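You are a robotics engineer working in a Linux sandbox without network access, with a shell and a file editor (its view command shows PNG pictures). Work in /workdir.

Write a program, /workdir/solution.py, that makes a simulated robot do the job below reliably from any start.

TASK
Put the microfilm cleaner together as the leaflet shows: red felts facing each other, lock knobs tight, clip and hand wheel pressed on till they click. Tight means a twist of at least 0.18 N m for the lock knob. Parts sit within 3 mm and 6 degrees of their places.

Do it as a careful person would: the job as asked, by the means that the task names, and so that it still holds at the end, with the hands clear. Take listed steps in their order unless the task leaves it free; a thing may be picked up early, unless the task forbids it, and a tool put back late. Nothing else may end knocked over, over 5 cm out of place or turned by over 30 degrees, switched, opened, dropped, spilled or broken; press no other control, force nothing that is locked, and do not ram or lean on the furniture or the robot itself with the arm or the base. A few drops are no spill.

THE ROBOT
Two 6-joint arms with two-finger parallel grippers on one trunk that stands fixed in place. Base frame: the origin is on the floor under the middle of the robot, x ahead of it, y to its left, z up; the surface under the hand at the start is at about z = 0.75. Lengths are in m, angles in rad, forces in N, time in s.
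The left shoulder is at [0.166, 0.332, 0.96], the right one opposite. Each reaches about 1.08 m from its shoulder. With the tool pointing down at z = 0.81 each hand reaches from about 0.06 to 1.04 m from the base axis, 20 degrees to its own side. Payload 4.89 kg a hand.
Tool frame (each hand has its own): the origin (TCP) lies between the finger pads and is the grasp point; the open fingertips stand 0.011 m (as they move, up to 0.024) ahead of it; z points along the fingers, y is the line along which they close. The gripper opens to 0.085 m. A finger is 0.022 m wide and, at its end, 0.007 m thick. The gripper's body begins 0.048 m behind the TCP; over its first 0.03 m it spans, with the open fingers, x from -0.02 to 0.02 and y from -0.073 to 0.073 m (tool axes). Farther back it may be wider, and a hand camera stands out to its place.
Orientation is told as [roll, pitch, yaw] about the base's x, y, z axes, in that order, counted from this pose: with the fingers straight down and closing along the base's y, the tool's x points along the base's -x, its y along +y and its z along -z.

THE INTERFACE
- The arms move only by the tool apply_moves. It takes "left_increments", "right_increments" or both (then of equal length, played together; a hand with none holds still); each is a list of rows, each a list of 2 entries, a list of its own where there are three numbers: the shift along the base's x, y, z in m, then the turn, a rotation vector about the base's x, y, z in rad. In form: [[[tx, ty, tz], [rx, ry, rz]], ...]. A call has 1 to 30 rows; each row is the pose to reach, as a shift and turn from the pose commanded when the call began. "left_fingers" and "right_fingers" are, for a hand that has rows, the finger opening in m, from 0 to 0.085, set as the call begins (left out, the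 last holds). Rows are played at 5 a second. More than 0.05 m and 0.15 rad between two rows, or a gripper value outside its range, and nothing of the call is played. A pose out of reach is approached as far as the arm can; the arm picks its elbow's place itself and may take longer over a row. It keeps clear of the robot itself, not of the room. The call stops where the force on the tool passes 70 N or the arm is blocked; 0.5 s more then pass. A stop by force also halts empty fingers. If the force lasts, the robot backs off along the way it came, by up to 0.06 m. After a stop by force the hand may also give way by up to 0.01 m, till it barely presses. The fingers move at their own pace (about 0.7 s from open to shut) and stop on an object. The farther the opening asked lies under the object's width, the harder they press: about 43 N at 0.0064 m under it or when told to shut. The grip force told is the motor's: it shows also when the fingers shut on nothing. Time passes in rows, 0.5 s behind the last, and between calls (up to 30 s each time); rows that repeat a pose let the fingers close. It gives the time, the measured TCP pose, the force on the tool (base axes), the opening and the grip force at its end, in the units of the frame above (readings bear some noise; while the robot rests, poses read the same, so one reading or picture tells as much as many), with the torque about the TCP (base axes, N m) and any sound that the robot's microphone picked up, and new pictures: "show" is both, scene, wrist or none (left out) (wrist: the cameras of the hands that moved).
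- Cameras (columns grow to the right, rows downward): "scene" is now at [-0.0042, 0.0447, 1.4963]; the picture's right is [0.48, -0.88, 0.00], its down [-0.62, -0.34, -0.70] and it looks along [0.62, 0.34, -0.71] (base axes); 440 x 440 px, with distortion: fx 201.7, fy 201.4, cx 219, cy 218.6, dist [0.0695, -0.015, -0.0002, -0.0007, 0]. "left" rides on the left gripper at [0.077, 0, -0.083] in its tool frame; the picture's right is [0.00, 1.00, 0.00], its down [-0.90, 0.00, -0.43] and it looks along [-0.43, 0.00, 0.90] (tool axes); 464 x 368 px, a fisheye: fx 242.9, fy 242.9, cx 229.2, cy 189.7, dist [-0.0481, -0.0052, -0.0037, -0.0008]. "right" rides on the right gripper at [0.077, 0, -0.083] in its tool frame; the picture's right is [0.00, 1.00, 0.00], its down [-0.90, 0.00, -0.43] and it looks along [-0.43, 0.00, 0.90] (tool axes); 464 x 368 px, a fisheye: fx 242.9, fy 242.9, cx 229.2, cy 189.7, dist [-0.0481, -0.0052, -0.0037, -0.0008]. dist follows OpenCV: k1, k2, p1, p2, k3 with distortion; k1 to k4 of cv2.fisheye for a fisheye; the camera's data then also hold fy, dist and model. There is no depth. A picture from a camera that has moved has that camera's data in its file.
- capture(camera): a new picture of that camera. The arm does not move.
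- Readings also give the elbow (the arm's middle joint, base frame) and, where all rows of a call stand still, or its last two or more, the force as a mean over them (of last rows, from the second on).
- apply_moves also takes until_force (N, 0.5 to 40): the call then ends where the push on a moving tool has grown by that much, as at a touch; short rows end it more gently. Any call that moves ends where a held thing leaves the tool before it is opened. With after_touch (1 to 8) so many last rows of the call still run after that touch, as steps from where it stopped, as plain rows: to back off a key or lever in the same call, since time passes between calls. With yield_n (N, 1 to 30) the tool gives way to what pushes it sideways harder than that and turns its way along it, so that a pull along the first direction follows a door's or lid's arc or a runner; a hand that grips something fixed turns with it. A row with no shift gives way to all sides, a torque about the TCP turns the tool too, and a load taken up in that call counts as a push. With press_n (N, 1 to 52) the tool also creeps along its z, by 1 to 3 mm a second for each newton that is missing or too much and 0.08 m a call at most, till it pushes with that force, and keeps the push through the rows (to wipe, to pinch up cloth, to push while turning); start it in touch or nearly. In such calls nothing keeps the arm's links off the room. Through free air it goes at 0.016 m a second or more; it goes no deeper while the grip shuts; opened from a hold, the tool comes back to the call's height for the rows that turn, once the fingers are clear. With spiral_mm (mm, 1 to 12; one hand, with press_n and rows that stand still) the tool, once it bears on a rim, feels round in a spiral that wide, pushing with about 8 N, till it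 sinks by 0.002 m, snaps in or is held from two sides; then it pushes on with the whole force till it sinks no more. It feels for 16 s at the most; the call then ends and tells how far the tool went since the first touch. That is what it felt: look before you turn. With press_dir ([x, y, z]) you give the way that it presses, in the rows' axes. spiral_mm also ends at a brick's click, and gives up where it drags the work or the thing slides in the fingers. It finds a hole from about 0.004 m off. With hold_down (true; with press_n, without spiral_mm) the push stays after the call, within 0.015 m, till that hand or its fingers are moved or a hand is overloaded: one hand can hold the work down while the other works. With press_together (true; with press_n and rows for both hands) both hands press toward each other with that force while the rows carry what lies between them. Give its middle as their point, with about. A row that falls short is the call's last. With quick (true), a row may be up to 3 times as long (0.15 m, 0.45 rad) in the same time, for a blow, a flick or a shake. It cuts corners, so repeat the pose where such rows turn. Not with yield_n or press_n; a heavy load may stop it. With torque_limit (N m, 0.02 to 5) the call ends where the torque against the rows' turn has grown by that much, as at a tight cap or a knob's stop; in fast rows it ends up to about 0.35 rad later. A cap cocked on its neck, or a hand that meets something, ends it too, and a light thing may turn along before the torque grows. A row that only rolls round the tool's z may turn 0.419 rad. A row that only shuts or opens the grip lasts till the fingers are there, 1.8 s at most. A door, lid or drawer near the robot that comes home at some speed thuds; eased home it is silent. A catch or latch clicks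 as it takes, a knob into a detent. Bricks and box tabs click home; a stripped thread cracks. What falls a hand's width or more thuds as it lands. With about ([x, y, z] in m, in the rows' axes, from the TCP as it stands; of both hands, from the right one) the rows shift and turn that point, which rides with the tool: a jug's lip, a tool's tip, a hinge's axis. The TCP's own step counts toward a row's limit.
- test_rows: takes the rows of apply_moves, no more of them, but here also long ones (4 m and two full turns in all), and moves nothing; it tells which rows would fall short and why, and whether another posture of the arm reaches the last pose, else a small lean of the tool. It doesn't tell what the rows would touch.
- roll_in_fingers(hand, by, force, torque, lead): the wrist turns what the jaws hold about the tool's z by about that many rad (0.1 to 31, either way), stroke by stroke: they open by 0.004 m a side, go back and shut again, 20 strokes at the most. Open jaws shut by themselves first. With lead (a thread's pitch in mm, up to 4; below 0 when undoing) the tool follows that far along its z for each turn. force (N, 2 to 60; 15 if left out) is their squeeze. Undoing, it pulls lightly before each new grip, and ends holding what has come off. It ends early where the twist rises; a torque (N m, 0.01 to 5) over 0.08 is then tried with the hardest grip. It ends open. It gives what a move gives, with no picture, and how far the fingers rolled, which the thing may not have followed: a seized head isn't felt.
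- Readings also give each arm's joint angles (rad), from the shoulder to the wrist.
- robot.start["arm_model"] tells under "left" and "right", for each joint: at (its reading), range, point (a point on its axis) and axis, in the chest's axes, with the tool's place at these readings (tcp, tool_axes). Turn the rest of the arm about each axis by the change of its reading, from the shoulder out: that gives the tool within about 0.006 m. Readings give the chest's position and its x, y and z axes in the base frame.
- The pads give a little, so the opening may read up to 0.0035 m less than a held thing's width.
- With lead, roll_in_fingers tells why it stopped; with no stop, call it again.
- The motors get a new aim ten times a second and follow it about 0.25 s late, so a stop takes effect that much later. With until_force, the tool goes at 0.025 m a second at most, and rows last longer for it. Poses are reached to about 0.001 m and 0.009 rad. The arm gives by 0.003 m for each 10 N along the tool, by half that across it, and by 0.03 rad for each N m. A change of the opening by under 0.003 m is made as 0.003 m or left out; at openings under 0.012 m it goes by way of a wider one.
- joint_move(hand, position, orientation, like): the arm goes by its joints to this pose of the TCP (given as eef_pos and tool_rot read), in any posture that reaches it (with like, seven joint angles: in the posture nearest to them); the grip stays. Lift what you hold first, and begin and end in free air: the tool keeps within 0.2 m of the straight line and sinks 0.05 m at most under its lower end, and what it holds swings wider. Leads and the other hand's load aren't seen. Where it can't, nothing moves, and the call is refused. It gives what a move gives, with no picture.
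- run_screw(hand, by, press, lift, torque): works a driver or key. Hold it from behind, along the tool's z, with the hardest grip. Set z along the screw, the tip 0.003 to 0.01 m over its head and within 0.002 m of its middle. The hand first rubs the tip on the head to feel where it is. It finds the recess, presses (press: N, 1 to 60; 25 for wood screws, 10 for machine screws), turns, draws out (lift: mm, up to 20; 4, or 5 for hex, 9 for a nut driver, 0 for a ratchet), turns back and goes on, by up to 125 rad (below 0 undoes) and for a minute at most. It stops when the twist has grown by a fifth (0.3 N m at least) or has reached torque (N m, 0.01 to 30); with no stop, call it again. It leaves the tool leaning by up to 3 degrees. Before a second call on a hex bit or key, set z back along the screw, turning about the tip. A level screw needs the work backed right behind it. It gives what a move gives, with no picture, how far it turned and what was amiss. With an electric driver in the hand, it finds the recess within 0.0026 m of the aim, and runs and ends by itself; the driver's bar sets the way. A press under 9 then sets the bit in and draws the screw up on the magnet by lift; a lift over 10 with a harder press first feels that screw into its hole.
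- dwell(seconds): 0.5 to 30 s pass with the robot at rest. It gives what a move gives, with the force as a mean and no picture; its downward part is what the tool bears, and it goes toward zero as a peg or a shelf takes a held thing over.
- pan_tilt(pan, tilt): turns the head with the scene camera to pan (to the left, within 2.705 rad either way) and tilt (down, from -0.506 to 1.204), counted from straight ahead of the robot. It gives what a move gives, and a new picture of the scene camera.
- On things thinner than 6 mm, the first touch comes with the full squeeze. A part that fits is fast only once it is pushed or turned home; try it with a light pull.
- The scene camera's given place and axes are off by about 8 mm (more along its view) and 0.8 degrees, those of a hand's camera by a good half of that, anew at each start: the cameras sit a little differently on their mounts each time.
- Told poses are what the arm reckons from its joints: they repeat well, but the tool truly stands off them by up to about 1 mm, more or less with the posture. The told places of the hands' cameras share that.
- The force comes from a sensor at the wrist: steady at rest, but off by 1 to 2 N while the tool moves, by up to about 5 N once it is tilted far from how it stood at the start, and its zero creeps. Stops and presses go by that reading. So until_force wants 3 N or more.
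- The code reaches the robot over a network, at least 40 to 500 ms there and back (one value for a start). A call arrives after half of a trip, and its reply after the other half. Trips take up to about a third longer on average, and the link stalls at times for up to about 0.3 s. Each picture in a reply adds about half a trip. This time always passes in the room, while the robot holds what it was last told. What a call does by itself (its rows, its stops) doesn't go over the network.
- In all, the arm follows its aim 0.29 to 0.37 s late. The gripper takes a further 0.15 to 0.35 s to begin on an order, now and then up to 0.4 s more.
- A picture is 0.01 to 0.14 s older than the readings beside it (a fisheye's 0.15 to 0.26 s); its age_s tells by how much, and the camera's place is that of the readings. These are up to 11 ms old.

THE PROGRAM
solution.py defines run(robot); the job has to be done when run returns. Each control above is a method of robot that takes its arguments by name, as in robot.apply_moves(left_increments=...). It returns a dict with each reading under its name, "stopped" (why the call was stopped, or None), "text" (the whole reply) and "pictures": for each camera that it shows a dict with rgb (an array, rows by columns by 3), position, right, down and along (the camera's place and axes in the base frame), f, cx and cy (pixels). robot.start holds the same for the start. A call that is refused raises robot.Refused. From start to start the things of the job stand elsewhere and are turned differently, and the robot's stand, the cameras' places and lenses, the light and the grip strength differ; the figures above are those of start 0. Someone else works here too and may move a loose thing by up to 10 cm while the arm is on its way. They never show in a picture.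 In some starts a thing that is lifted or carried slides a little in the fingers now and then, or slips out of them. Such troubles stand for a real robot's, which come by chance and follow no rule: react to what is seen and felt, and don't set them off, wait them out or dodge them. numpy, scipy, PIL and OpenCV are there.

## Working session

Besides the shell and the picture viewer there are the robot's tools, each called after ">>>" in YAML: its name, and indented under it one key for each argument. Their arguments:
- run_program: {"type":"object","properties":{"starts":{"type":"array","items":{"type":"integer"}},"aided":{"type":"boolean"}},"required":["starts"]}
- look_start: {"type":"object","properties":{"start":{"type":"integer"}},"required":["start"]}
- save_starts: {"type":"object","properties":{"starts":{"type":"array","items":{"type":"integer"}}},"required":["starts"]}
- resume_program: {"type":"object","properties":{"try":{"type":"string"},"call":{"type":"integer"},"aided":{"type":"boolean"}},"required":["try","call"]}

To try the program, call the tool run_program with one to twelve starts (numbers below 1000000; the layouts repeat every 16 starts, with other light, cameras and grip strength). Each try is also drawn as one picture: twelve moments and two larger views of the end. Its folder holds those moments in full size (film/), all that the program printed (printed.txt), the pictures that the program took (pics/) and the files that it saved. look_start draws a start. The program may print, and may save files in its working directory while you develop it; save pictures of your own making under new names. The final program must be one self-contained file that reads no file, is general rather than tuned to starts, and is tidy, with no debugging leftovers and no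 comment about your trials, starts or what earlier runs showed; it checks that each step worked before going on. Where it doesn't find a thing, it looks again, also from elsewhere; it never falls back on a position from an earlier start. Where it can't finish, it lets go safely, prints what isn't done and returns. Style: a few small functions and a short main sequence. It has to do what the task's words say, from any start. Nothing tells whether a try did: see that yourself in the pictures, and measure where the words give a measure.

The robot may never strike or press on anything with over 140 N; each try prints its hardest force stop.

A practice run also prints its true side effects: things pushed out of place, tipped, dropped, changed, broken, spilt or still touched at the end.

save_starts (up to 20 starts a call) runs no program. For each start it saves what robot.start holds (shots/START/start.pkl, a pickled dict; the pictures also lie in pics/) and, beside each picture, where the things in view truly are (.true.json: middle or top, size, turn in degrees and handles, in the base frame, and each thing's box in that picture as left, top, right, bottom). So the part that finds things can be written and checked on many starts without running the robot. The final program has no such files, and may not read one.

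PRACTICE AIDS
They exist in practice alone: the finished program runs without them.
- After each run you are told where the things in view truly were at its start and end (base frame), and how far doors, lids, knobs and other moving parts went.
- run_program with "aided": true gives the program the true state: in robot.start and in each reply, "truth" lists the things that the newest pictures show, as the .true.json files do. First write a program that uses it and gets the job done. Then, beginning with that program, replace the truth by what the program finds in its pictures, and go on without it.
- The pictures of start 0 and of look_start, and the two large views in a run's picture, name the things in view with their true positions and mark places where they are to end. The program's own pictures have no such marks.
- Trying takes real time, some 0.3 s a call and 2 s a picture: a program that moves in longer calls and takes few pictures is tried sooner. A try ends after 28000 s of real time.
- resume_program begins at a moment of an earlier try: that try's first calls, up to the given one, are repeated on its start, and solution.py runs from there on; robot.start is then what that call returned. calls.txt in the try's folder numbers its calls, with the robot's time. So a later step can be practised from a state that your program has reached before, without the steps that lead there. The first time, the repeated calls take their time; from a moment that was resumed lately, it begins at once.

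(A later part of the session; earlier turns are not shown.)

```bash
cd /workdir; wc -l src/*.py; cat src/a_model.py src/b_arm.py
```

```text
  214 src/a_model.py
  197 src/b_arm.py
   72 src/c_view.py
  120 src/d_deck.py
   75 src/e_fit.py
  291 src/f_find.py
  123 src/g_look.py
  237 src/h_take.py
  159 src/i_steps.py
   52 src/j_main.py
 1540 total
"""Puts the microfilm cleaner together with the left arm, in the order of the leaflet.

Poses are 4 x 4 matrices in the base frame. The hand's frame sits at the TCP, with z up the
fingers, y along their closing line and the camera on the -x side. A part's frame sits in the
middle of its foot. The deck's frame sits in the middle of its top, x towards the leaflet.
"""
from collections import Counter, namedtuple
from contextlib import suppress
from copy import copy
from functools import cached_property, lru_cache
from itertools import islice, product

import cv2
import numpy as np
from scipy.ndimage import gaussian_filter1d
from scipy.optimize import least_squares
from scipy.spatial.transform import Rotation

MM = 0.001
PI = np.pi
TABLE_Z = 0.75
DECK_HEIGHT = 0.03
THREAD_PITCH = 1 * MM
TIGHT = 0.27        # N m: the twist of 0.18 that is asked for, with a margin
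MOST_TRIES = 12     # for one step


class Trouble(Exception):
    """A step did not work."""


# ---------------------------------------------------------------- geometry

def pose(x=0.0, y=0.0, z=0.0, yaw=0.0, pitch=0.0, roll=0.0):
    """A pose, or an array of poses if the arguments are arrays."""
    values = np.stack(np.broadcast_arrays(x, y, z, roll, pitch, yaw), -1)
    T = np.zeros(values.shape[:-1] + (4, 4))
    axes = Rotation.from_euler('xyz', values[..., 3:].reshape(-1, 3)).as_matrix()
    T[..., :3, :3], T[..., :3, 3], T[..., 3, 3] = axes.reshape(T[..., :3, :3].shape), values[..., :3], 1
    return T


def apply(T, points):
    return np.asarray(points) @ T[:3, :3].T + T[:3, 3]


def inverse(T):
    return np.linalg.inv(T)


def raised(T, dz):
    return pose(z=dz) @ T


def turned(T, axis, angle):
    """T turned about the plumb line through another pose."""
    centre = pose(*axis[:3, 3])
    return centre @ pose(yaw=angle) @ inverse(centre) @ T


def wrap(angle):
    return (angle + PI) % (2 * PI) - PI


def yaw_of(T):
    return np.arctan2(T[1, 0] - T[0, 1], T[0, 0] + T[1, 1])


def tilt_of(T):
    return np.arccos(np.clip(T[2, 2], -1, 1))


def apart(A, B):
    return np.linalg.norm(A[:3, 3] - B[:3, 3])


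def unit(v):
    return v / (np.linalg.norm(v, axis=-1, keepdims=True) + 1e-12)


def grid(xs, ys, zs=(0.0,)):
    return np.stack(np.meshgrid(xs, ys, zs, indexing='ij'), -1).reshape(-1, 3)


Solid = namedtuple('Solid', 'round centre half colour')


def box(dx, dy, z0, z1, colour=None, x=0.0, y=0.0):
    """An upright box, given in mm."""
    return Solid(False, np.array([x, y, (z0 + z1) / 2]) * MM, np.array([dx, dy, z1 - z0]) * MM / 2, colour)


def disc(d, z0, z1, colour=None, x=0.0, y=0.0):
    """An upright cylinder, given in mm."""
    return box(d, d, z0, z1, colour, x, y)._replace(round=True)


def distance(solids, points):
    """Signed distance from points to the nearest of the solids."""
    nearest = np.inf
    for s in solids:
        q = np.abs(points - s.centre)
        if s.round:
            q = np.stack([np.hypot(q[..., 0], q[..., 1]), q[..., 2]], -1) - s.half[1:]
        else:
            q = q - s.half
        nearest = np.minimum(nearest, np.linalg.norm(np.maximum(q, 0), axis=-1) + np.minimum(q.max(-1), 0))
    return nearest


def outline(s, end, n):
    """The polygon of a solid's foot (end -1) or top (end 1)."""
    a = np.arange(n) * 2 * PI / n
    ring = np.c_[np.cos(a), np.sin(a)]
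    return s.centre + s.half * np.c_[ring if s.round else ring / np.abs(ring).max(1, keepdims=True), np.full(n, end)]


def rim(s, z, n):
    """Points round a solid's side at height z, clear of its corners, with their outward normals."""
    if s.round:
        a = (np.arange(n) + 0.5) * 2 * PI / n
        normal = np.c_[np.cos(a), np.sin(a), 0 * a]
        points = normal * s.half
    else:
        normal = np.repeat([[1, 0, 0], [0, 1, 0], [-1, 0, 0], [0, -1, 0]], n // 4, 0).astype(float)
        along = np.tile(np.linspace(-0.75, 0.75, n // 4), 4)[:, None] * np.cross([0, 0, 1], normal)
        points = (normal + along) * s.half
    return points + [s.centre[0], s.centre[1], z], normal


# ---------------------------------------------------------------- the kit

# solids: the first is the one that the jaws take; grip_z: the TCP's height over the foot in a grip;
# symmetry: how many turns about its axis leave the part as it was (0: any); reversible: whether it
# is the same upside down
Kind = namedtuple('Kind', 'solids holes grip_z symmetry reversible')
KINDS = {
    'film platter': Kind([disc(25.2, 3, 38, 'grey'), disc(22.6, 38, 39, 'grey'), disc(100.6, 0, 3, 'grey')],
                         [box(8.3, 8.3, 0, 39)], 37 * MM, 4, False),
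    'film roll': Kind([disc(57, 0.5, 34.5, 'dark'), disc(33, 0, 35, 'grey')], [disc(25.6, 0, 35)], 35 * MM, 0, True),
    'empty core': Kind([disc(50, 0, 35, 'yellow')], [disc(25.6, 0, 35)], 35 * MM, 0, True),
    'lock knob': Kind([disc(32, 0.5, 15.3, 'brass'), disc(26.2, 0, 18.5, 'brass')], [disc(7, 0, 9)], 28 * MM, 0, False),
    'felt pad block': Kind([box(15.6, 30.2, 0, 40.3, 'grey', x=-2.2), box(4.4, 28.3, 0.6, 40, 'red', x=7.8)],
                           [], 46 * MM, 1, True),
    'pad clip': Kind([box(96, 28, 0, 12, 'orange')],
                     [disc(6.5, 0, 12, x=37), disc(6.5, 0, 12, x=-37)], 27 * MM, 2, True),
    'dust roller': Kind([disc(34, 0, 39, 'blue')], [disc(8.4, 0, 39)], 38 * MM, 0, True),
    'guide roller': Kind([disc(20, 1.5, 40, 'grey'), disc(24, 40, 41, 'grey'), disc(24.4, 0.5, 1.5, 'grey')],
                         [disc(6.2, 0.5, 41)], 40 * MM, 0, True),
    'hand wheel': Kind([disc(50.4, 1.8, 16.6, 'red'), disc(45, 0, 19.8, 'red'), disc(8.5, 19.8, 40, 'dark', x=16)],
                       [], 27 * MM, 1, False),
}

DECK = [box(180, 320, -30, 0), box(50, 39, 0, 8, x=-54, y=5),
        disc(11, 0, 47.5, x=33, y=85), disc(11, 0, 47.5, x=33, y=-85),
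        disc(11, 0, 50, x=-54, y=42), disc(11, 0, 50, x=-54, y=-32),
        disc(7.5, 0, 39, x=-54, y=110), disc(5.5, 0, 39, x=-54, y=-70), disc(7, 0, 18, x=-54, y=-126)]
FILM_PATH = np.array([[26.4, 113.9], [-53.9, 129.2], [-68.1, 123], [-73, 110.1], [-54, 25], [-54, -15],
                      [-67, -70], [-59.9, -81.9], [20, -107.6]]) * MM

# The leaflet is a tent card; its frame lies in the sloping face, x up from the middle of its foot.
LEAFLET_SLOPE = pose(pitch=-np.radians(63))
LEAFLET = [box(297, 420, -300, 0, x=148.5)]
DIVIDER = [box(1000, 3000, -30, 1000, x=500)]

# seat: the part's place in the deck's frame; entry: how far above that it meets its pin or slot;
# rest: how far above it the part stops till it is screwed or pressed home
Step = namedtuple('Step', 'words name seat entry rest')


def make_step(words, name, x, y, z, top, yaw=0, rest=0):
    return Step(words, name, pose(x * MM, y * MM, z * MM, np.radians(yaw)), (top - z) * MM, rest * MM)


STEPS = [
    make_step('feed platter', 'film platter', 33, 85, 3, 47.5),
    make_step('take-up platter', 'film platter', 33, -85, 3, 47.5),
    make_step('film roll', 'film roll', 33, 85, 6, 47.5),
    make_step('empty core', 'empty core', 33, -85, 6, 47.5),
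    make_step('feed lock knob', 'lock knob', 33, 85, 42, 47.5, rest=5.5),
    make_step('take-up lock knob', 'lock knob', 33, -85, 42, 47.5, rest=5.5),
    make_step('far felt', 'felt pad block', -43.6, 5, 0, 8, yaw=180),
    make_step('near felt', 'felt pad block', -64.4, 5, 0, 8),
    make_step('pad clip', 'pad clip', -54, 5, 41, 50, yaw=90, rest=2),
    make_step('dust roller', 'dust roller', -54, 110, 3, 39),
    make_step('guide roller', 'guide roller', -54, -70, 3, 39),
    make_step('hand wheel', 'hand wheel', -54, -126, 3, 18, yaw=-90, rest=2),
]


class Part:
    """One part of the kit, where it was last seen, and how well it showed there."""

    def __init__(self, name, T, score=1.0, step=None, views=()):
        self.name, self.kind, self.T, self.score, self.step = name, KINDS[name], T, score, step
        self.hull = np.vstack([outline(s, end, 16) for s in self.kind.solids for end in (-1, 1)])
        self.height = self.hull[:, 2].max()
        self.radius = np.hypot(self.hull[:, 0], self.hull[:, 1]).max()
        self.views = list(views)        # the pictures that its pose rests on
        self.grasp = self.width = None

    def middle(self):
        return apply(self.T, [0, 0, self.height / 2])

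    def flipped(self, T):
        return T @ pose(z=self.height, roll=PI)

    def resting(self, T, level=TABLE_Z):
        """T raised or lowered till the part's lowest point lies at this level."""
        return raised(T, level - apply(T, self.hull)[:, 2].min())

    def overlaps(self, other):
        return min(distance(a.kind.solids, apply(inverse(a.T) @ b.T, np.vstack([b.hull, b.hull.mean(0)]))).min()
                   for a, b in ((self, other), (other, self))) < 0


# ---------------------------------------------------------------- the arm

ROLL_LIMIT = 2.8     # of the last joint
STRETCH = 0.803      # of upper arm and forearm together, short of a straight elbow
BERTH = 0.013        # kept round hand and load in free air
PAD = 0.015          # from the TCP down to where the pads take a part
STOP_LAG = 2         # rows that the arm runs on before a stop takes effect
OPEN = 0.085
CAMERA = np.array([-0.077, 0.0, 0.083])


def tip_depth(opening):
    """How far the fingertips stand below the TCP."""
    return np.sqrt(0.05715 ** 2 - (opening / 2 - 0.005) ** 2) - 0.0321


@lru_cache(None)
def hand_balls(opening):
    """Rows of x, y, z, radius that fill the hand, in its own frame."""
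    w, tip = opening / 2 / MM, -tip_depth(opening) / MM
    half = [(x, w + 3.5, tip + 3.5, 3.5) for x in (-7.5, 0, 7.5)]
    half += [(x, w + 6.5, tip + z, 6.5) for x in (-4.5, 4.5) for z in (13, 23, 33)]
    half += [(0, w + 13, tip + 52, 15), (0, (w + 68) / 2, tip + 65, 20), (0, 50, 66, 20), (0, 35, 85, 25)]
    body = [(0, 0, 75, 28), (0, 0, 110, 42), (0, 0, 150, 42), (0, 0, 190, 46), (0, 0, 242, 60),
            (-50, 0, 100, 26), (-76, 0, 96, 28), (34, 0, 112, 20)]
    return np.array(half + [(x, -y, z, r) for x, y, z, r in half] + body) * MM


def as_balls(points, radius=0.0):
    return np.c_[points, np.full(len(points), radius)]


class Hand:
    """The left arm with its gripper and camera."""

    def __init__(self, robot):
        self.robot, self.reply = robot, robot.start
        self.base = np.add(robot.start['chest position'], robot.start['arm_model']['left']['point'][0])
        self.aim = self.measured()
        self.mount = np.zeros(6)
        self.earlier = self.aim     # where the hand was when the cause of its stop arose
        self.fast = False           # whether the part in work has clicked home or come tight

    def measured(self):
        roll, pitch, yaw = self.reply['left_tool_rot']
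        return pose(*self.reply['left_eef_pos'], yaw, pitch, roll)

    def opening(self):
        return self.reply['left_opening']

    def heading(self, T):
        """The direction of the arm's plane when the hand is at T."""
        x, y = (apply(T, [0, 0, 0.242]) - self.base)[:2]
        return np.arctan2(y, x) + np.arcsin(min(1, 0.134 / np.hypot(x, y)))

    def roll(self, T):
        """The angle of the last joint when the hand is at T."""
        heading = self.heading(T)
        return np.arctan2(*np.array([-np.sin(heading), np.cos(heading)]) @ T[:2, :2])

    def balls(self, T, opening):
        """Rows of x, y, z, radius that fill wrist, forearm and hand at T; the first is the wrist's first joint."""
        heading, roll, hand = self.heading(T), self.roll(T), hand_balls(opening)
        second = apply(T, [-0.1 * np.cos(roll), 0.1 * np.sin(roll), 0.242])
        first = second + 0.127 * np.array([-np.sin(heading), np.cos(heading), 0])
        forearm = first - 0.08 * unit(first - self.base)
        arm = [[*first, 0.062], [*(first + second) / 2, 0.05], [*second, 0.062], [*forearm, 0.055]]
        return np.vstack([arm, np.c_[apply(T, hand[:, :3]), hand[:, 3]]])

    def between(self, A, B, step=0.04, turn=0.135):
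        """Poses from A to B, turning the way round that the last joint allows."""
        yaws = [self.heading(T) + self.roll(T) for T in (A, B)]
        leans = [Rotation.from_matrix((T @ pose(yaw=-yaw))[:3, :3]).as_rotvec() for T, yaw in zip((A, B), yaws)]
        angle = np.linalg.norm(leans[1] - leans[0]) + abs(yaws[1] - yaws[0])
        t = np.linspace(0, 1, int(max(apart(A, B) / step, angle / turn)) + 2)[1:]
        poses = pose(*(A[:3, 3] + np.outer(t, (B - A)[:3, 3])).T, yaws[0] + t * (yaws[1] - yaws[0]))
        leaning = Rotation.from_rotvec(leans[0] + np.outer(t, leans[1] - leans[0])).as_matrix()
        poses[:, :3, :3] = leaning @ poses[:, :3, :3]
        return list(poses)

    def play(self, poses, opening=None, **options):
        """Moves through the poses; tells whether the move was stopped."""
        if opening is not None:
            options['left_fingers'] = float(min(opening, OPEN))
        for i in range(0, len(poses), 30):
            rows = [[(T - self.aim)[:3, 3].tolist(),
                     Rotation.from_matrix(T[:3, :3] @ self.aim[:3, :3].T).as_rotvec().tolist()]
                    for T in poses[i:i + 30]]
            self.reply = self.robot.apply_moves(left_increments=rows, **options)
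            self.fast |= 'snap' in str(self.reply.get('heard'))
            self.aim = self.measured() if self.reply['stopped'] or 'press_n' in options else poses[i:i + 30][-1]
            self.earlier = self.aim
            if self.reply['stopped']:
                self.earlier = poses[max(0, np.argmin([apart(T, self.aim) for T in poses]) - STOP_LAG)]
                return True
        return False

    def move(self, T, opening=None, step=0.04, turn=0.135, **options):
        return self.play(self.between(self.aim, T, step, turn), opening, **options)

    def feel(self, T, force=6):
        """Moves gently to T; tells whether something stopped the hand."""
        return self.move(T, step=0.004, until_force=force)

    def follow(self, corners, opening=None):
        """Moves through free air from corner to corner."""
        poses = [self.aim]
        for T in corners:
            if not np.allclose(T, poses[-1], atol=1e-4):
                poses += self.between(poses[-1], T, 0.045, 0.14)
        if self.play(poses[1:] + poses[-1:], opening):
            raise Trouble(f'the arm was {self.reply["stopped"]}')

    def grip(self, opening):
        self.play([self.aim], opening)
        return self.opening()

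    def look(self):
        picture = self.robot.capture(camera='left')['pictures']['left']
        return View(picture, self.mount, self.measured(), self.opening())


class Bench:
    """What is known to stand on the table, and the hand's way among it."""

    def __init__(self, hand):
        self.hand = hand
        self.deck = self.leaflet = self.divider = None
        self.loose, self.fitted = [], []
        self.trail = {}         # for each step that was begun, its part as last known
        self.load = None        # the part that the fingers carry

    def steps_left(self):
        return [step for step in STEPS if not any(part.step is step for part in self.fitted)]

    def gaps(self, balls, without=None):
        """The room round each ball; leaflet and divider are given a wider berth than the kit."""
        things = [(self.leaflet, LEAFLET, 0.006), (self.divider, DIVIDER, 0.006), (self.deck, DECK, 0)]
        things += [(p.T, p.kind.solids, 0) for p in self.loose + self.fitted if p not in (without, self.load)]
        gaps = [distance(solids, apply(inverse(T), balls[..., :3])) - berth for T, solids, berth in things]
        return np.min(gaps, 0) - balls[..., 3]

    def swept(self, poses, opening):
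        """For each pose, the balls that fill the arm and its load."""
        hull = apply(inverse(self.load.grasp), self.load.hull) if self.load else np.zeros((0, 3))
        return np.array([np.vstack([self.hand.balls(T, opening), as_balls(apply(T, hull))]) for T in poses])

    def clearance(self, balls, without=None):
        """The least room of each set of balls, to the end of the arm's reach too; a little is enough over the table."""
        span = np.linalg.norm(balls[..., 0, :3] - self.hand.base, axis=-1)
        table = 4 * ((balls[..., 2] - balls[..., 3]).min(-1) - TABLE_Z - MM)
        return np.min([self.gaps(balls, without).min(-1), table, 2 * (STRETCH - span), span - 0.2], 0)

    def room(self, poses, opening, without=None):
        """The least room that the arm has at these poses."""
        turn = ROLL_LIMIT - max(abs(self.hand.roll(T)) for T in poses)
        return min(turn, self.clearance(self.swept(poses, opening), without).min())

    def above(self, T, opening):
        """The lowest pose straight over T from which the hand can move off sideways or shut."""
        poses = [raised(T, dz) for dz in np.arange(0.01, 0.12, 0.005)]
        balls = np.hstack([self.swept(poses, opening), self.swept(poses, opening if self.load else 0)])
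        room = self.clearance(balls).clip(max=BERTH)
        room[(balls[..., 2] - balls[..., 3]).min(1) < TABLE_Z + 0.05] = -1
        return poses[np.argmax(room > room.max() - MM)]

    def route(self, goal, back, opening, berth):
        """A way to the goal, drawn back towards the robot so far, that rises only where it must."""
        start, hand = self.hand.aim, self.hand
        corners = [start] + [pose(*-back * self.deck[:3, 0]) @ T for T in (start, goal)] * (back > 0) + [goal]
        poses = np.array([start] + [T for A, B in zip(corners, corners[1:]) for T in hand.between(A, B, 0.022)])
        places = poses[:, :3, 3].copy()
        if self.load:
            poses[:, 2, 3] = places[:, 2].min()
        rises = np.arange(0, 0.16, 0.008)
        room = self.clearance(self.swept(poses, opening) + rises[:, None, None, None] * [0, 0, 1, 0]).clip(max=berth)
        need = rises[np.argmax(room > room.max(0) - MM, 0)] + poses[:, 2, 3]
        need[[0, -1]] = places[[0, -1], 2]
        way = np.cumsum(np.r_[0, np.linalg.norm(np.diff(places, axis=0), axis=1).clip(0.01)])
        poses[:, 2, 3] = (need - np.abs(way[:, None] - way)).max(1)
        room = min(BERTH, self.room(poses[1:], opening))
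        return list(poses), room, poses[:, 2, 3].max() + back / 5 - 30 * room

    def travel(self, goal, opening=None):
        """Takes the hand to the goal by a clear way."""
        width = max(self.hand.opening(), opening or 0)
        routes = []
        for berth, back in product((BERTH, BERTH / 2), (0, 0.08, 0.16, 0.26)):
            routes.append(self.route(goal, back, width, berth))
            poses, room, _ = min(routes, key=lambda route: route[2])
            if room > berth - MM and max(T[2, 3] for T in poses) < max(goal[2, 3], self.hand.aim[2, 3]) + 0.015:
                break
        if room < min(0, self.room([self.hand.aim], width)):
            raise Trouble('there is no clear way for the hand')
        self.hand.follow(poses[::1 if self.load else 2] + [goal], opening)
```

```bash
cd /workdir; cat src/g_look.py src/h_take.py
```

```text
# ---------------------------------------------------------------- looking round

def camera_at(x, y, z, yaw=0.0, lean=0.0):
    return pose(x, y, z, yaw, -lean) @ pose(*-CAMERA)


def measure_deck(bench, deck):
    """Measures from all round where the deck stands and how the camera truly sits on the hand; tells if it could."""
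    hand, views = bench.hand, []
    for place in [(-0.06, 0, 0.34),
                  (-0.05, 0.11, 0.2), (-0.02, 0.17, 0.21, -1.5, 0.4), (-0.02, -0.02, 0.2, -1.5),
                  (-0.19, 0, 0.19, 0, 0.4),
                  (-0.05, -0.11, 0.2), (-0.02, -0.17, 0.21, 1.5, 0.4), (-0.02, 0.02, 0.2, 1.5)]:
        hand.follow([deck @ camera_at(*place)], OPEN)
        views.append(hand.look().remount(np.zeros(6)))
        if len(views) == 1:
            deck = path_match(views[0], [deck @ pose(yaw=turn) for turn in np.radians(range(-4, 5))])
    hand.follow([deck @ camera_at(-0.1, 0, 0.33)])
    mount, deck, share = calibrate(views, deck)
    if share > 0.25:
        for part in bench.fitted:
            part.T = deck @ inverse(bench.deck) @ part.T
        hand.mount, bench.deck, bench.leaflet = mount, deck, find_leaflet(views[0], deck)
    return share > 0.25


def find_deck(bench):
    hand = bench.hand
    for lookout in [hand.aim] + [camera_at(0.45, y, 1.2) for y in (0.4, 0.1, 0.7)]:
        hand.follow([lookout])
        score, deck = spot_deck(hand.look())
        if score > 0.2:
            hand.follow([deck @ camera_at(-0.06, 0, 0.34)])
            score, deck = spot_deck(hand.look())
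        if score > 0.6 and measure_deck(bench, deck):
            bench.divider = bench.deck @ pose(0.45)
            return
    raise Trouble('the deck was not found')


def survey(bench):
    """Looks over the whole table."""
    views = []
    for x, y, lean in [(-0.02, -0.38, 0.2), (-0.18, -0.38, 0), (-0.24, -0.22, -0.4), (-0.2, 0, 0),
                       (-0.24, 0.22, -0.4), (-0.18, 0.38, 0), (-0.02, 0.38, 0.2)]:
        bench.travel(bench.deck @ camera_at(x, y, 0.33, 0, lean), OPEN)
        views.append(look(bench))
    bench.divider = find_divider([views[0], views[-1]], bench.deck)
    for view in views:
        observe(bench, view)
    return views


def viewpoints(bench, spot):
    """Three free poses from which the hand looks at the spot: from straight above if it can, then wide apart."""
    heading, poses = bench.hand.heading(pose(*spot)), []
    for lean, turn in product((0, 0.2, 0.4, 0.6, 0.8), (0, 0.6, -0.6, 1.3, -1.3)):
        heights = (pose(*spot[:2], TABLE_Z, heading + turn, -lean) @ pose(x=0.02, z=z) for z in (0.135, 0.19, 0.26))
        poses += list(islice((T for T in heights if bench.room([T], OPEN) > BERTH + 5 * MM), 1))
    rays, nearness = np.array([unit(apply(T, CAMERA) - spot) for T in poses]), np.zeros(len(poses))
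    for _ in poses[:3]:
        i = np.argmin(nearness.clip(np.cos(0.6)))
        nearness = np.maximum(nearness, rays @ rays[i])
        yield poses[i]


def inspect(bench, step, spot):
    """The step's part next to the spot: at a glance if it stands there untouched, else from three sides."""
    def off(part, spot=spot):
        return np.linalg.norm((part.middle() - spot)[:2])

    views = []
    for part in bench.loose:
        if part.name == step.name and off(part) < 0.03:
            part.score = 0      # any fresh sighting replaces it
    for T in viewpoints(bench, spot):
        bench.travel(T, OPEN)
        views.append(look(bench))
        found = [part for part in observe(bench, views[-1]) if part.name == step.name and off(part) < 0.03]
        if found and step.words not in bench.trail:
            return min(found, key=off)
    placed = find_in_place(bench, step, views)
    if placed:
        bench.loose = [part for part in bench.loose if off(part, placed.middle()) > 0.04] + [placed]
        return placed
    found = observe_closely(bench, step, views) if views else []
    return min((part for part in found if off(part) < 0.15), key=off, default=None)


def likely_spots(bench, step):
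    """Where to look for a step's part: where it was left, where it was seen, wherever its colours show."""
    def known():
        parts = [part for part in bench.loose if part.name == step.name]
        return [part.middle() for part in sorted(parts, key=lambda part: apart(part.T, bench.deck @ step.seat))]

    if step.words in bench.trail:
        yield bench.trail[step.words].middle()
    yield from known()
    views = survey(bench)
    yield from known()
    needed = Counter(later.name for later in bench.steps_left() if later.name != step.name)
    seen = Counter(part.name for part in bench.loose)
    others = [part for part in bench.loose if seen[part.name] <= needed[part.name]]
    for view in views:
        votes = [evidence(bench, view, DECK[1:], others)]
        yield from hot_spots(bench, Part(step.name, np.eye(4)), [view], votes, np.array([0.02]))


def locate(bench, step):
    """A freshly seen part for the step; after a mishap it may lie in any way."""
    visited = []
    for spot in likely_spots(bench, step):
        if all(np.linalg.norm((spot - other)[:2]) > 0.03 for other in visited):
            visited.append(spot)
            part = inspect(bench, step, spot)
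            if part:
                part.step, bench.trail[step.words] = step, part
                if part.name == 'lock knob':
                    check_bore(part)
                return part
    raise Trouble('the part was not found')


# ---------------------------------------------------------------- taking and setting down

GAP = 0.018                 # by which the jaws are wider than a part as they come down round it
FIRM_HOLD = 140 * MM ** 2   # of a part between the pads


def jaw_width(part, grasp):
    body = part.kind.solids[0]
    return round(2 * body.half[0] if body.round else np.ptp(part.hull @ unit(grasp[:3, 1] * [1, 1, 0])), 4)


def held_area(part, grasp):
    """How much of the part's side lies between the pads."""
    body, along = part.kind.solids[0], unit(np.cross(grasp[:3, 1], [0, 0, 1]))
    width, steps = 0.004 if body.round else abs(along @ body.half), np.linspace(-0.9, 0.9, 10)
    points = body.centre + grid(steps, steps)[:, :2] @ [width * along, [0, 0, body.half[2]]]
    x, _, z = apply(inverse(grasp), points).T
    between = (np.abs(x) < 0.01) & (z > 2 * MM - tip_depth(jaw_width(part, grasp))) & (z < 0.012)
    return between.mean() * 4 * width * body.half[2]


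def approach(T):
    """Poses by which the hand comes to a grasp at T: down, and where it leans, in along its fingers."""
    poised = T @ pose(z=0.025 * (tilt_of(T) > 0.1))
    return [raised(poised, 0.05), raised(poised, 0.02), poised, T]


def grasps(part, upright):
    """Poses of the hand, in the part's frame, that hold it, each with what it costs in sureness."""
    body, tumbled = part.kind.solids[0], tilt_of(part.T) > 0.5
    long = body.half[0] > 0.04
    yaws = np.arange(0, 2 * PI, PI / 6 if body.round else PI if upright or long else PI / 2)
    leans = [0] if upright else np.arange(-12, 12) * PI / 12 if tumbled else np.arange(-4, 5) * 0.15
    cants = [0] if upright or tumbled or body.round else np.arange(-2, 3) * 0.15
    shifts = [0, -0.028, 0.028] if long and not upright else [0]
    heights = [part.kind.grip_z - PAD] + [body.centre[2]] * int(tumbled)
    backs = [0] if upright else np.arange(5) * 2.5 * MM
    for yaw, lean, cant, x, z, back in product(yaws, leans, cants, shifts, heights, backs):
        grasp = pose(x + body.centre[0] * abs(np.cos(yaw)), 0, z, yaw, -lean, cant) @ pose(z=PAD + back)
        hold = held_area(part, grasp) / FIRM_HOLD if tilt_of(part.T @ grasp) < 1.1 else 0
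        if hold > 0.3:
            balls = hand_balls(jaw_width(part, grasp) + GAP)
            centres = np.array([apply(inverse(part.T) @ T, balls[:, :3]) for T in approach(part.T @ grasp)])
            if (distance(part.kind.solids, centres) - balls[:, 3]).min() > 0:
                thin_way = not body.round and abs(np.sin(yaw)) > 0.5
                yield grasp, 0.03 * max(0, 1 - hold) + 0.3 * back + 0.01 * abs(cant) + 0.2 * abs(x) + 0.006 * thin_way


def plan(bench, part, places, upright):
    """The grasp and the place that leave the hand most room; None where none is free."""
    def merit(way, shut, wide):
        T = way[-1]
        room = min(bench.room([T], shut, part), bench.room(way, wide, part))
        return min(room, 0.012) - 0.0005 * abs(bench.hand.roll(T)) - 0.005 * tilt_of(T) ** 2 if room > 0 else -np.inf

    options, best, choice = [], -np.inf, None
    for grasp, cost in grasps(part, upright):
        width, T = jaw_width(part, grasp), part.T @ grasp
        options.append((merit([raised(T, 0.03)] + approach(T), width, width + GAP) - cost, grasp, width))
    for (taking, grasp, width), place in product(sorted(options, key=lambda option: -option[0]), places):
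        if taking + 0.012 > best and tilt_of(place @ grasp) < 1.1:
            total = taking + merit([raised(place @ grasp, dz) for dz in (0.06, 0.02, 0)], width, width + 0.004)
            if total > best:
                best, choice = total, (grasp, place)
    return choice


def measure(part, view):
    """Refines the part's pose with a nearer view, if it is still there."""
    T, match = fit(part, [view], ON_TABLE)
    if match < 0.4 or apart(T, part.T) > 0.005:
        raise Trouble('the part is no longer where it was seen')
    part.views.append(view)
    stands = tilt_of(part.T) < 0.01 and part.T[2, 3] < TABLE_Z + 0.003
    part.T = fit(part, part.views, ON_TABLE if stands else FREE)[0]


def squared(part, grasp):
    """The grasp once the jaws have drawn the part into their middle and square to their pads."""
    across, pad = unit(grasp[:3, 1] * [1, 1, 0]), apply(grasp, [0, 0, -PAD])
    if not part.kind.solids[0].round:
        across = across.round()
    T = pose(*pad - across * (across @ pad))
    T[:3, :3] = Rotation.from_rotvec(np.cross(grasp[:3, 1], across)).as_matrix() @ grasp[:3, :3]
    return T @ pose(z=PAD)


def grip(bench, part, grasp):
    """Shuts the fingers on the part."""
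    hand, part.width = bench.hand, jaw_width(part, grasp)
    bench.travel(bench.above(approach(part.T @ grasp)[-2], part.width + GAP), part.width + GAP)
    measure(part, hand.look())
    *_, poised, goal = approach(part.T @ grasp)
    hand.follow([raised(poised, hand.aim[2, 3] - poised[2, 3])])
    if (hand.feel(poised) or apart(poised, goal) > MM and hand.feel(goal)) and apart(hand.aim, goal) > 0.003:
        raise Trouble('the fingers met something on their way down')
    measure(part, hand.look())
    part.grasp = squared(part, inverse(part.T) @ hand.measured())
    if abs(hand.grip(0) - part.width) > 0.0055:
        raise Trouble('the jaws did not shut on the part')


def check_hold(bench):
    if bench.hand.opening() < bench.load.width - 0.007:
        raise Trouble('the part slipped out of the fingers')


def lift(bench, part):
    hand, bench.load = bench.hand, part
    hand.fast = False
    stopped = hand.feel(bench.above(hand.aim, part.width), force=15)
    check_hold(bench)
    if stopped:
        raise Trouble('the part does not come free')


def check_load(bench):
    """Looks whether the carried part has slid down or rolled between the pads, and allows for a small shift."""
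    check_hold(bench)
    part, view = bench.load, bench.hand.look()
    part.T = view.hand @ inverse(part.grasp)
    may_roll = part.kind.solids[0].round and part.kind.symmetry > 0
    spread = IN_HAND + [0, 0, 0, 0.6 * may_roll, 0, 0]
    fits = [fit(Part(part.name, raised(part.T, -slide * MM)), [view], spread, view.hand, (2.5, 2.5, 1.5, 1.5))
            for slide in (0, 2.5, 5, 7.5)]
    T, match = max(fits, key=lambda f: f[1])
    slide = part.T[2, 3] - T[2, 3] if match > fits[0][1] + 0.12 else 0
    if match < (0.6 if slide > 2 * MM else 0.42) or slide > (1.5 if part.name == 'felt pad block' else 8) * MM:
        raise Trouble('the part has shifted in the fingers')
    part.grasp = pose(z=slide, yaw=may_roll * yaw_of(inverse(T) @ part.T)) @ part.grasp


def let_go(bench, part):
    hand, bench.load = bench.hand, None
    opening = part.width + (0.012 if bench.room([hand.aim], part.width + 0.012, part) > 2 * MM else 0.004)
    hand.grip(opening)
    hand.follow([bench.above(hand.aim, opening)])


def free_spots(bench, part):
    """Places on the table with room all round: the nearest first, or for a fallen part the roomiest."""
    spots = apply(bench.deck, grid(np.arange(-0.25, 0.11, 0.03), np.arange(-0.45, 0.46, 0.03), [-DECK_HEIGHT]))
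    room = bench.gaps(as_balls(spots + [0, 0, 0.02], part.radius), part)
    spans = np.linalg.norm((spots - bench.hand.base)[:, :2], axis=1)
    costs = np.linalg.norm(spots - part.T[:3, 3], axis=1) - 4 * room.clip(max=0.11) * (tilt_of(part.T) > 1)
    return [spots[i] for i in np.argsort(costs) if room[i] > 0.05 and 0.4 < spans[i] < 0.78]


def set_down(bench, place):
    hand, part = bench.hand, bench.load
    hand.feel(raised(place @ part.grasp, -0.006), force=4)
    part.T = place
    let_go(bench, part)


def can_stand_up(bench, part, place):
    """Whether the leaning hand could come at the part from its top if it lay in this place."""
    middle, yaw = apply(place, [0, 0, part.height / 2]), np.arctan2(*place[1::-1, 2])
    T = pose(*middle, yaw, 0.7) @ pose(z=PAD + 0.01)
    return any(bench.room(approach(T @ pose(yaw=turn)), 0.05, part) > 0 for turn in (0, PI))


def ferry_plan(bench, part, seat):
    """How to stand the part up on a free spot; failing that, to lay it on its side, or to move it as it lies."""
    hand, spots = bench.hand, free_spots(bench, part)[:32:8]
    lying = pose(yaw=PI - np.arctan2(*part.T[1::-1, 2])) @ pose(*-part.T[:3, 3]) @ part.T
    on_side = [pose(pitch=-PI / 2), pose(yaw=PI, pitch=PI / 2)] if tilt_of(part.T) > 2 else []
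    for attitudes in [pose(yaw=hand.roll(seat))], on_side, [lying] if tilt_of(part.T) > 1 else []:
        places = [part.resting(pose(*spot, hand.heading(pose(*spot)) + turn) @ attitude)
                  for spot, turn, attitude in product(spots, (0, -0.9, 0.9, -1.8, 1.8), attitudes)]
        places = [T for T in places if abs(T[2, 2]) > 0.5 or can_stand_up(bench, part, T)]
        choice = plan(bench, part, places, upright=False) if places else None
        if choice:
            return choice
    return None


def drag(bench, part):
    """Slides a part that the jaws cannot get round towards the open, with the shut fingertips on its top."""
    hand, hull = bench.hand, apply(part.T, part.hull)
    top = pose(*part.middle()[:2], hull[:, 2].max() + tip_depth(0))

    def room(shift):
        return sum(bench.gaps(as_balls(hull + k * shift + [0, 0, 0.008]), part).min() for k in (0.3, 0.6, 1))

    shift = max(outline(disc(80, 0, 0), 1, 16), key=room)
    touch = max((top @ pose(yaw=yaw) for yaw in np.arange(12) * PI / 6),
                key=lambda T: min(bench.room([T, pose(*shift) @ T], 0, part), BERTH) - MM * abs(hand.roll(T)))
    if bench.room([touch, pose(*shift) @ touch], 0, part) < 0:
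        raise Trouble('the part cannot be reached')
    bench.travel(bench.above(raised(touch, 0.01), 0), 0)
    if hand.feel(raised(touch, -0.004), force=4):
        hand.move(pose(*shift) @ hand.aim, step=0.004, press_n=6)
        part.T = pose(*shift) @ part.T
    hand.follow([raised(hand.aim, 0.04)])


def ferry(bench, wanted):
    """Moves a part that the upright hand cannot take to where it can, or else a neighbour that hems it in."""
    neighbours = [part for part in bench.loose if apart(part.T, wanted.T) < 0.07 + part.radius]
    for part in sorted(neighbours, key=lambda part: apart(part.T, wanted.T)):
        choice = ferry_plan(bench, part, bench.deck @ wanted.step.seat)
        if choice:
            grip(bench, part, choice[0])
            lift(bench, part)
            bench.travel(bench.above(choice[1] @ part.grasp, part.width))
            check_hold(bench)
            return set_down(bench, choice[1])
    return drag(bench, wanted)


def put_by(bench):
    """Sets the carried part down on a free spot, the way up that it is."""
    part = bench.load
    for spot, turn in product(free_spots(bench, part), (0, 1, -1, 2, -2)):
        place = part.resting(pose(*spot, turn) @ pose(*-part.T[:3, 3]) @ part.T)
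        T = raised(place @ part.grasp, 0.01)
        if abs(bench.hand.roll(T)) < 1.5 and bench.room([T], part.width + GAP) > BERTH:
            bench.travel(bench.above(T, part.width))
            return set_down(bench, place)


def free_hand(bench):
    """After a mishap: puts down what the fingers still hold and lifts the hand clear."""
    hand, part = bench.hand, bench.load
    if part:
        part.T, lost_at = (T @ inverse(part.grasp) for T in (hand.measured(), hand.earlier))
        if hand.grip(0) < part.width - 0.007:
            part.T = part.resting(lost_at)
        elif not hand.feel(bench.above(hand.aim, part.width), force=15):
            put_by(bench)
        bench.load = None
    if hand.reply['left_grip_force'] > 3:
        hand.grip(hand.opening() + 0.008)
    hand.feel(raised(hand.aim, max(0.0, TABLE_Z + 0.13 - hand.aim[2, 3])), force=15)
```

```bash
cd /workdir; cat src/i_steps.py src/j_main.py
```

```text
# ---------------------------------------------------------------- fitting

def seats(bench, step):
    """The poses in which a part may take its place."""
    n = KINDS[step.name].symmetry or 12
    return [bench.deck @ step.seat @ pose(yaw=2 * PI * k / n) for k in range(n)]


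def on_pin(bench, part):
    """Whether the part stands in its place, however it is turned there and whether or not it is fast."""
    off = inverse(bench.deck @ part.step.seat) @ part.T
    return np.hypot(*off[:2, 3]) < 2.7 * MM and abs(off[2, 3]) < part.step.rest + 2.5 * MM and tilt_of(off) < 0.08


def at_seat(bench, part):
    n = part.kind.symmetry
    turn = wrap(n * yaw_of(inverse(bench.deck @ part.step.seat) @ part.T)) / n if n in (1, 2) else 0
    return on_pin(bench, part) and abs(turn) < 0.06


def lower(bench, seat, step):
    """Lowers the carried part on to its pin or into its slot; tells whether it went all the way."""
    hand, part = bench.hand, bench.load
    goal, felt = seat @ part.grasp, part.name == 'felt pad block'

    def home():
        check_hold(bench)
        return hand.measured()[2, 3] - goal[2, 3] - step.rest < min(0.006, max(0.0035, (step.entry - step.rest) / 2))

    if felt:    # down past the other felt at a distance, then up to its face
        off = seat @ pose(-0.004, 0, step.entry + 0.005) @ part.grasp
        hand.follow([raised(off, hand.aim[2, 3] - off[2, 3])])
        if hand.feel(off, force=4):
            return False
    hand.follow([raised(goal, hand.aim[2, 3] - goal[2, 3])])
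    hand.feel(raised(goal, -0.004))
    if not home() and not felt:
        hand.play([hand.aim] * 3, press_n=8, spiral_mm=3)
        hand.feel(raised(hand.aim, goal[2, 3] - 0.004 - hand.aim[2, 3]))
    return home()


def insert(bench, seat, step):
    """Carries the part over and sets it in; where it catches, tries again, a felt a little nearer the middle."""
    part = bench.load
    for shift in (0, MM, 2 * MM):
        bench.travel(bench.above(raised(seat @ part.grasp, step.entry), part.width))
        check_load(bench)
        if lower(bench, seat @ pose(shift * (part.name == 'felt pad block')), step):
            part.T, bench.load = seat, None
            return
        lift(bench, part)
    raise Trouble('the part does not go in')


def twist(hand, axis):
    """Turns the knob on in small steps with the hardest grip; tells whether it came tight."""
    slack = hand.reply['left_ft_torque'][2]
    hand.grip(0)
    for _ in range(6):
        hand.play([turned(hand.aim, axis, -0.05)] * 2)
        if hand.reply['left_ft_torque'][2] - slack > TIGHT:
            return True
    return False


def tighten(bench, part):
    """Runs the gripped knob down its stud in long strokes with a light grip, then twists it tight."""
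    hand, axis, light = bench.hand, bench.deck @ part.step.seat, part.width - 3 * MM
    lowest = axis[2, 3] + part.kind.grip_z
    hand.move(raised(hand.aim, -MM), light)
    for _ in range(14):
        angle = hand.roll(hand.aim) + ROLL_LIMIT - 0.1
        end = raised(turned(hand.aim, axis, -angle), -angle / (2 * PI) * THREAD_PITCH)
        stopped = hand.move(end, turn=0.4, torque_limit=0.15)
        hand.grip(part.width + 0.009)
        z = np.clip(hand.measured()[2, 3], lowest, lowest + part.step.rest - MM)
        hand.move(pose(*axis[:2, 3], z, hand.heading(hand.aim) + (ROLL_LIMIT - 0.1) * (not stopped)), turn=0.4)
        if stopped and twist(hand, axis):
            hand.fast = True
            return
        hand.grip(light)
    raise Trouble('the knob does not come tight')


def press_home(bench, part):
    """Presses on the part with the shut fingertips, harder step by step, till it clicks."""
    hand = bench.hand
    x, z = (-0.003, 0.019) if part.name == 'hand wheel' else (0, 0.012)
    touch = min((part.T @ pose(x, 0, z + tip_depth(0), yaw) for yaw in (0, PI)), key=lambda T: abs(hand.roll(T)))
    bench.travel(raised(touch, 0.04), 0)
    hand.feel(raised(touch, -0.003), force=5)
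    while not hand.fast and hand.reply['left_force'][2] < 52 and hand.aim[2, 3] > touch[2, 3] - 0.025:
        hand.move(raised(hand.aim, -0.003), step=0.0015)
    hand.follow([raised(touch, 0.04)])
    if not hand.fast:
        raise Trouble('the part does not click')


def bring_home(bench, part, grasp, seat):
    """Grips the part and sets it in, or turns it right where it is already in; screws a knob down."""
    hand, step = bench.hand, part.step
    already_in = step.rest and on_pin(bench, part)
    grip(bench, part, grasp)
    if part.name == 'lock knob':
        seat = seat @ pose(yaw=ROLL_LIMIT - 0.2 - hand.roll(seat @ grasp))
    if not already_in:
        lift(bench, part)
        insert(bench, seat, step)
    elif part.name == 'hand wheel':
        hand.move(turned(hand.aim, seat, 1.15 * wrap(yaw_of(seat) - yaw_of(part.T))), torque_limit=0.5)
    part.T = seat
    if part.name == 'lock knob':
        tighten(bench, part)
    let_go(bench, part)


def accept(bench, part):
    bench.loose = [other for other in bench.loose if other is not part]
    bench.fitted.append(part)
    bench.hand.fast, part.views = False, []


def doubt_felts(bench, view=None):
    """Takes up again the steps of those fitted felts that the view, if there is one, does not show."""
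    for felt in [part for part in bench.fitted if part.name == 'felt pad block']:
        if view is None or not find_in_place(bench, felt.step, [view]):
            bench.fitted.remove(felt)
            bench.loose.append(felt)


def check_seat(bench, part):
    """Looks whether the part sits in its place, and after a felt whether the other still does."""
    bench.travel(raised(bench.hand.aim, 0.02), 0.06)
    view = look(bench)
    seen = find_in_place(bench, part.step, [view])
    if not seen or not at_seat(bench, seen):
        raise Trouble('the part does not seem to sit in its place')
    accept(bench, part)
    if part.name == 'felt pad block':
        doubt_felts(bench, view)


def do_step(bench, step):
    """Takes a step on from where it stands: fits its part, or first brings it to where the hand can take it."""
    part = locate(bench, step)
    placed = at_seat(bench, part)
    if placed and (bench.hand.fast or not step.rest):
        return accept(bench, part)
    if not placed or part.name == 'lock knob':
        choice = plan(bench, part, seats(bench, step), upright=True) if tilt_of(part.T) < 0.5 else None
        if choice is None:
            return ferry(bench, part)
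        bring_home(bench, part, *choice)
    if step.rest and not bench.hand.fast:
        press_home(bench, part)
    return check_seat(bench, part)


# ---------------------------------------------------------------- main sequence

def park_right_arm(robot):
    shift = np.array([0.3, -0.5, 1.05]) - robot.start['right_eef_pos']
    n = int(np.linalg.norm(shift) / 0.04) + 1
    robot.apply_moves(right_increments=[[(shift * k / n).tolist(), [0, 0, 0]] for k in range(1, n + 1)])


def assemble(bench):
    """Works through the leaflet's steps, taking a step up again after a mishap."""
    tries, mishap = Counter(), False
    while bench.steps_left():
        step = bench.steps_left()[0]
        tries[step.words] += 1
        if tries[step.words] > MOST_TRIES:
            raise Trouble(f'the {step.words} could not be fitted')
        try:
            if mishap:
                free_hand(bench)
                mishap = False
            if tries[step.words] % 5 == 0:      # the deck may have been pushed
                bench.travel(bench.deck @ camera_at(-0.1, 0, 0.33), OPEN)
                measure_deck(bench, bench.deck)
            do_step(bench, step)
        except (Trouble, bench.hand.robot.Refused) as trouble:
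            print(f'{step.words}: {trouble}')
            mishap = True
            if step.name == 'felt pad block' and np.hypot(*(bench.hand.aim - bench.deck @ step.seat)[:2, 3]) < 0.08:
                doubt_felts(bench)


def withdraw(bench):
    """Empties the hand and takes it up, clear of the cleaner."""
    with suppress(Trouble, bench.hand.robot.Refused):
        if bench.deck is not None:
            free_hand(bench)
            bench.travel(bench.deck @ camera_at(-0.1, 0, 0.25), OPEN)


def run(robot):
    bench = Bench(Hand(robot))
    try:
        park_right_arm(robot)
        find_deck(bench)
        survey(bench)
        assemble(bench)
        print('The cleaner is put together.')
    except (Trouble, robot.Refused) as trouble:
        print(f'Stopped: {trouble}. Not done:', ', '.join(step.words for step in bench.steps_left()))
    withdraw(bench)
```

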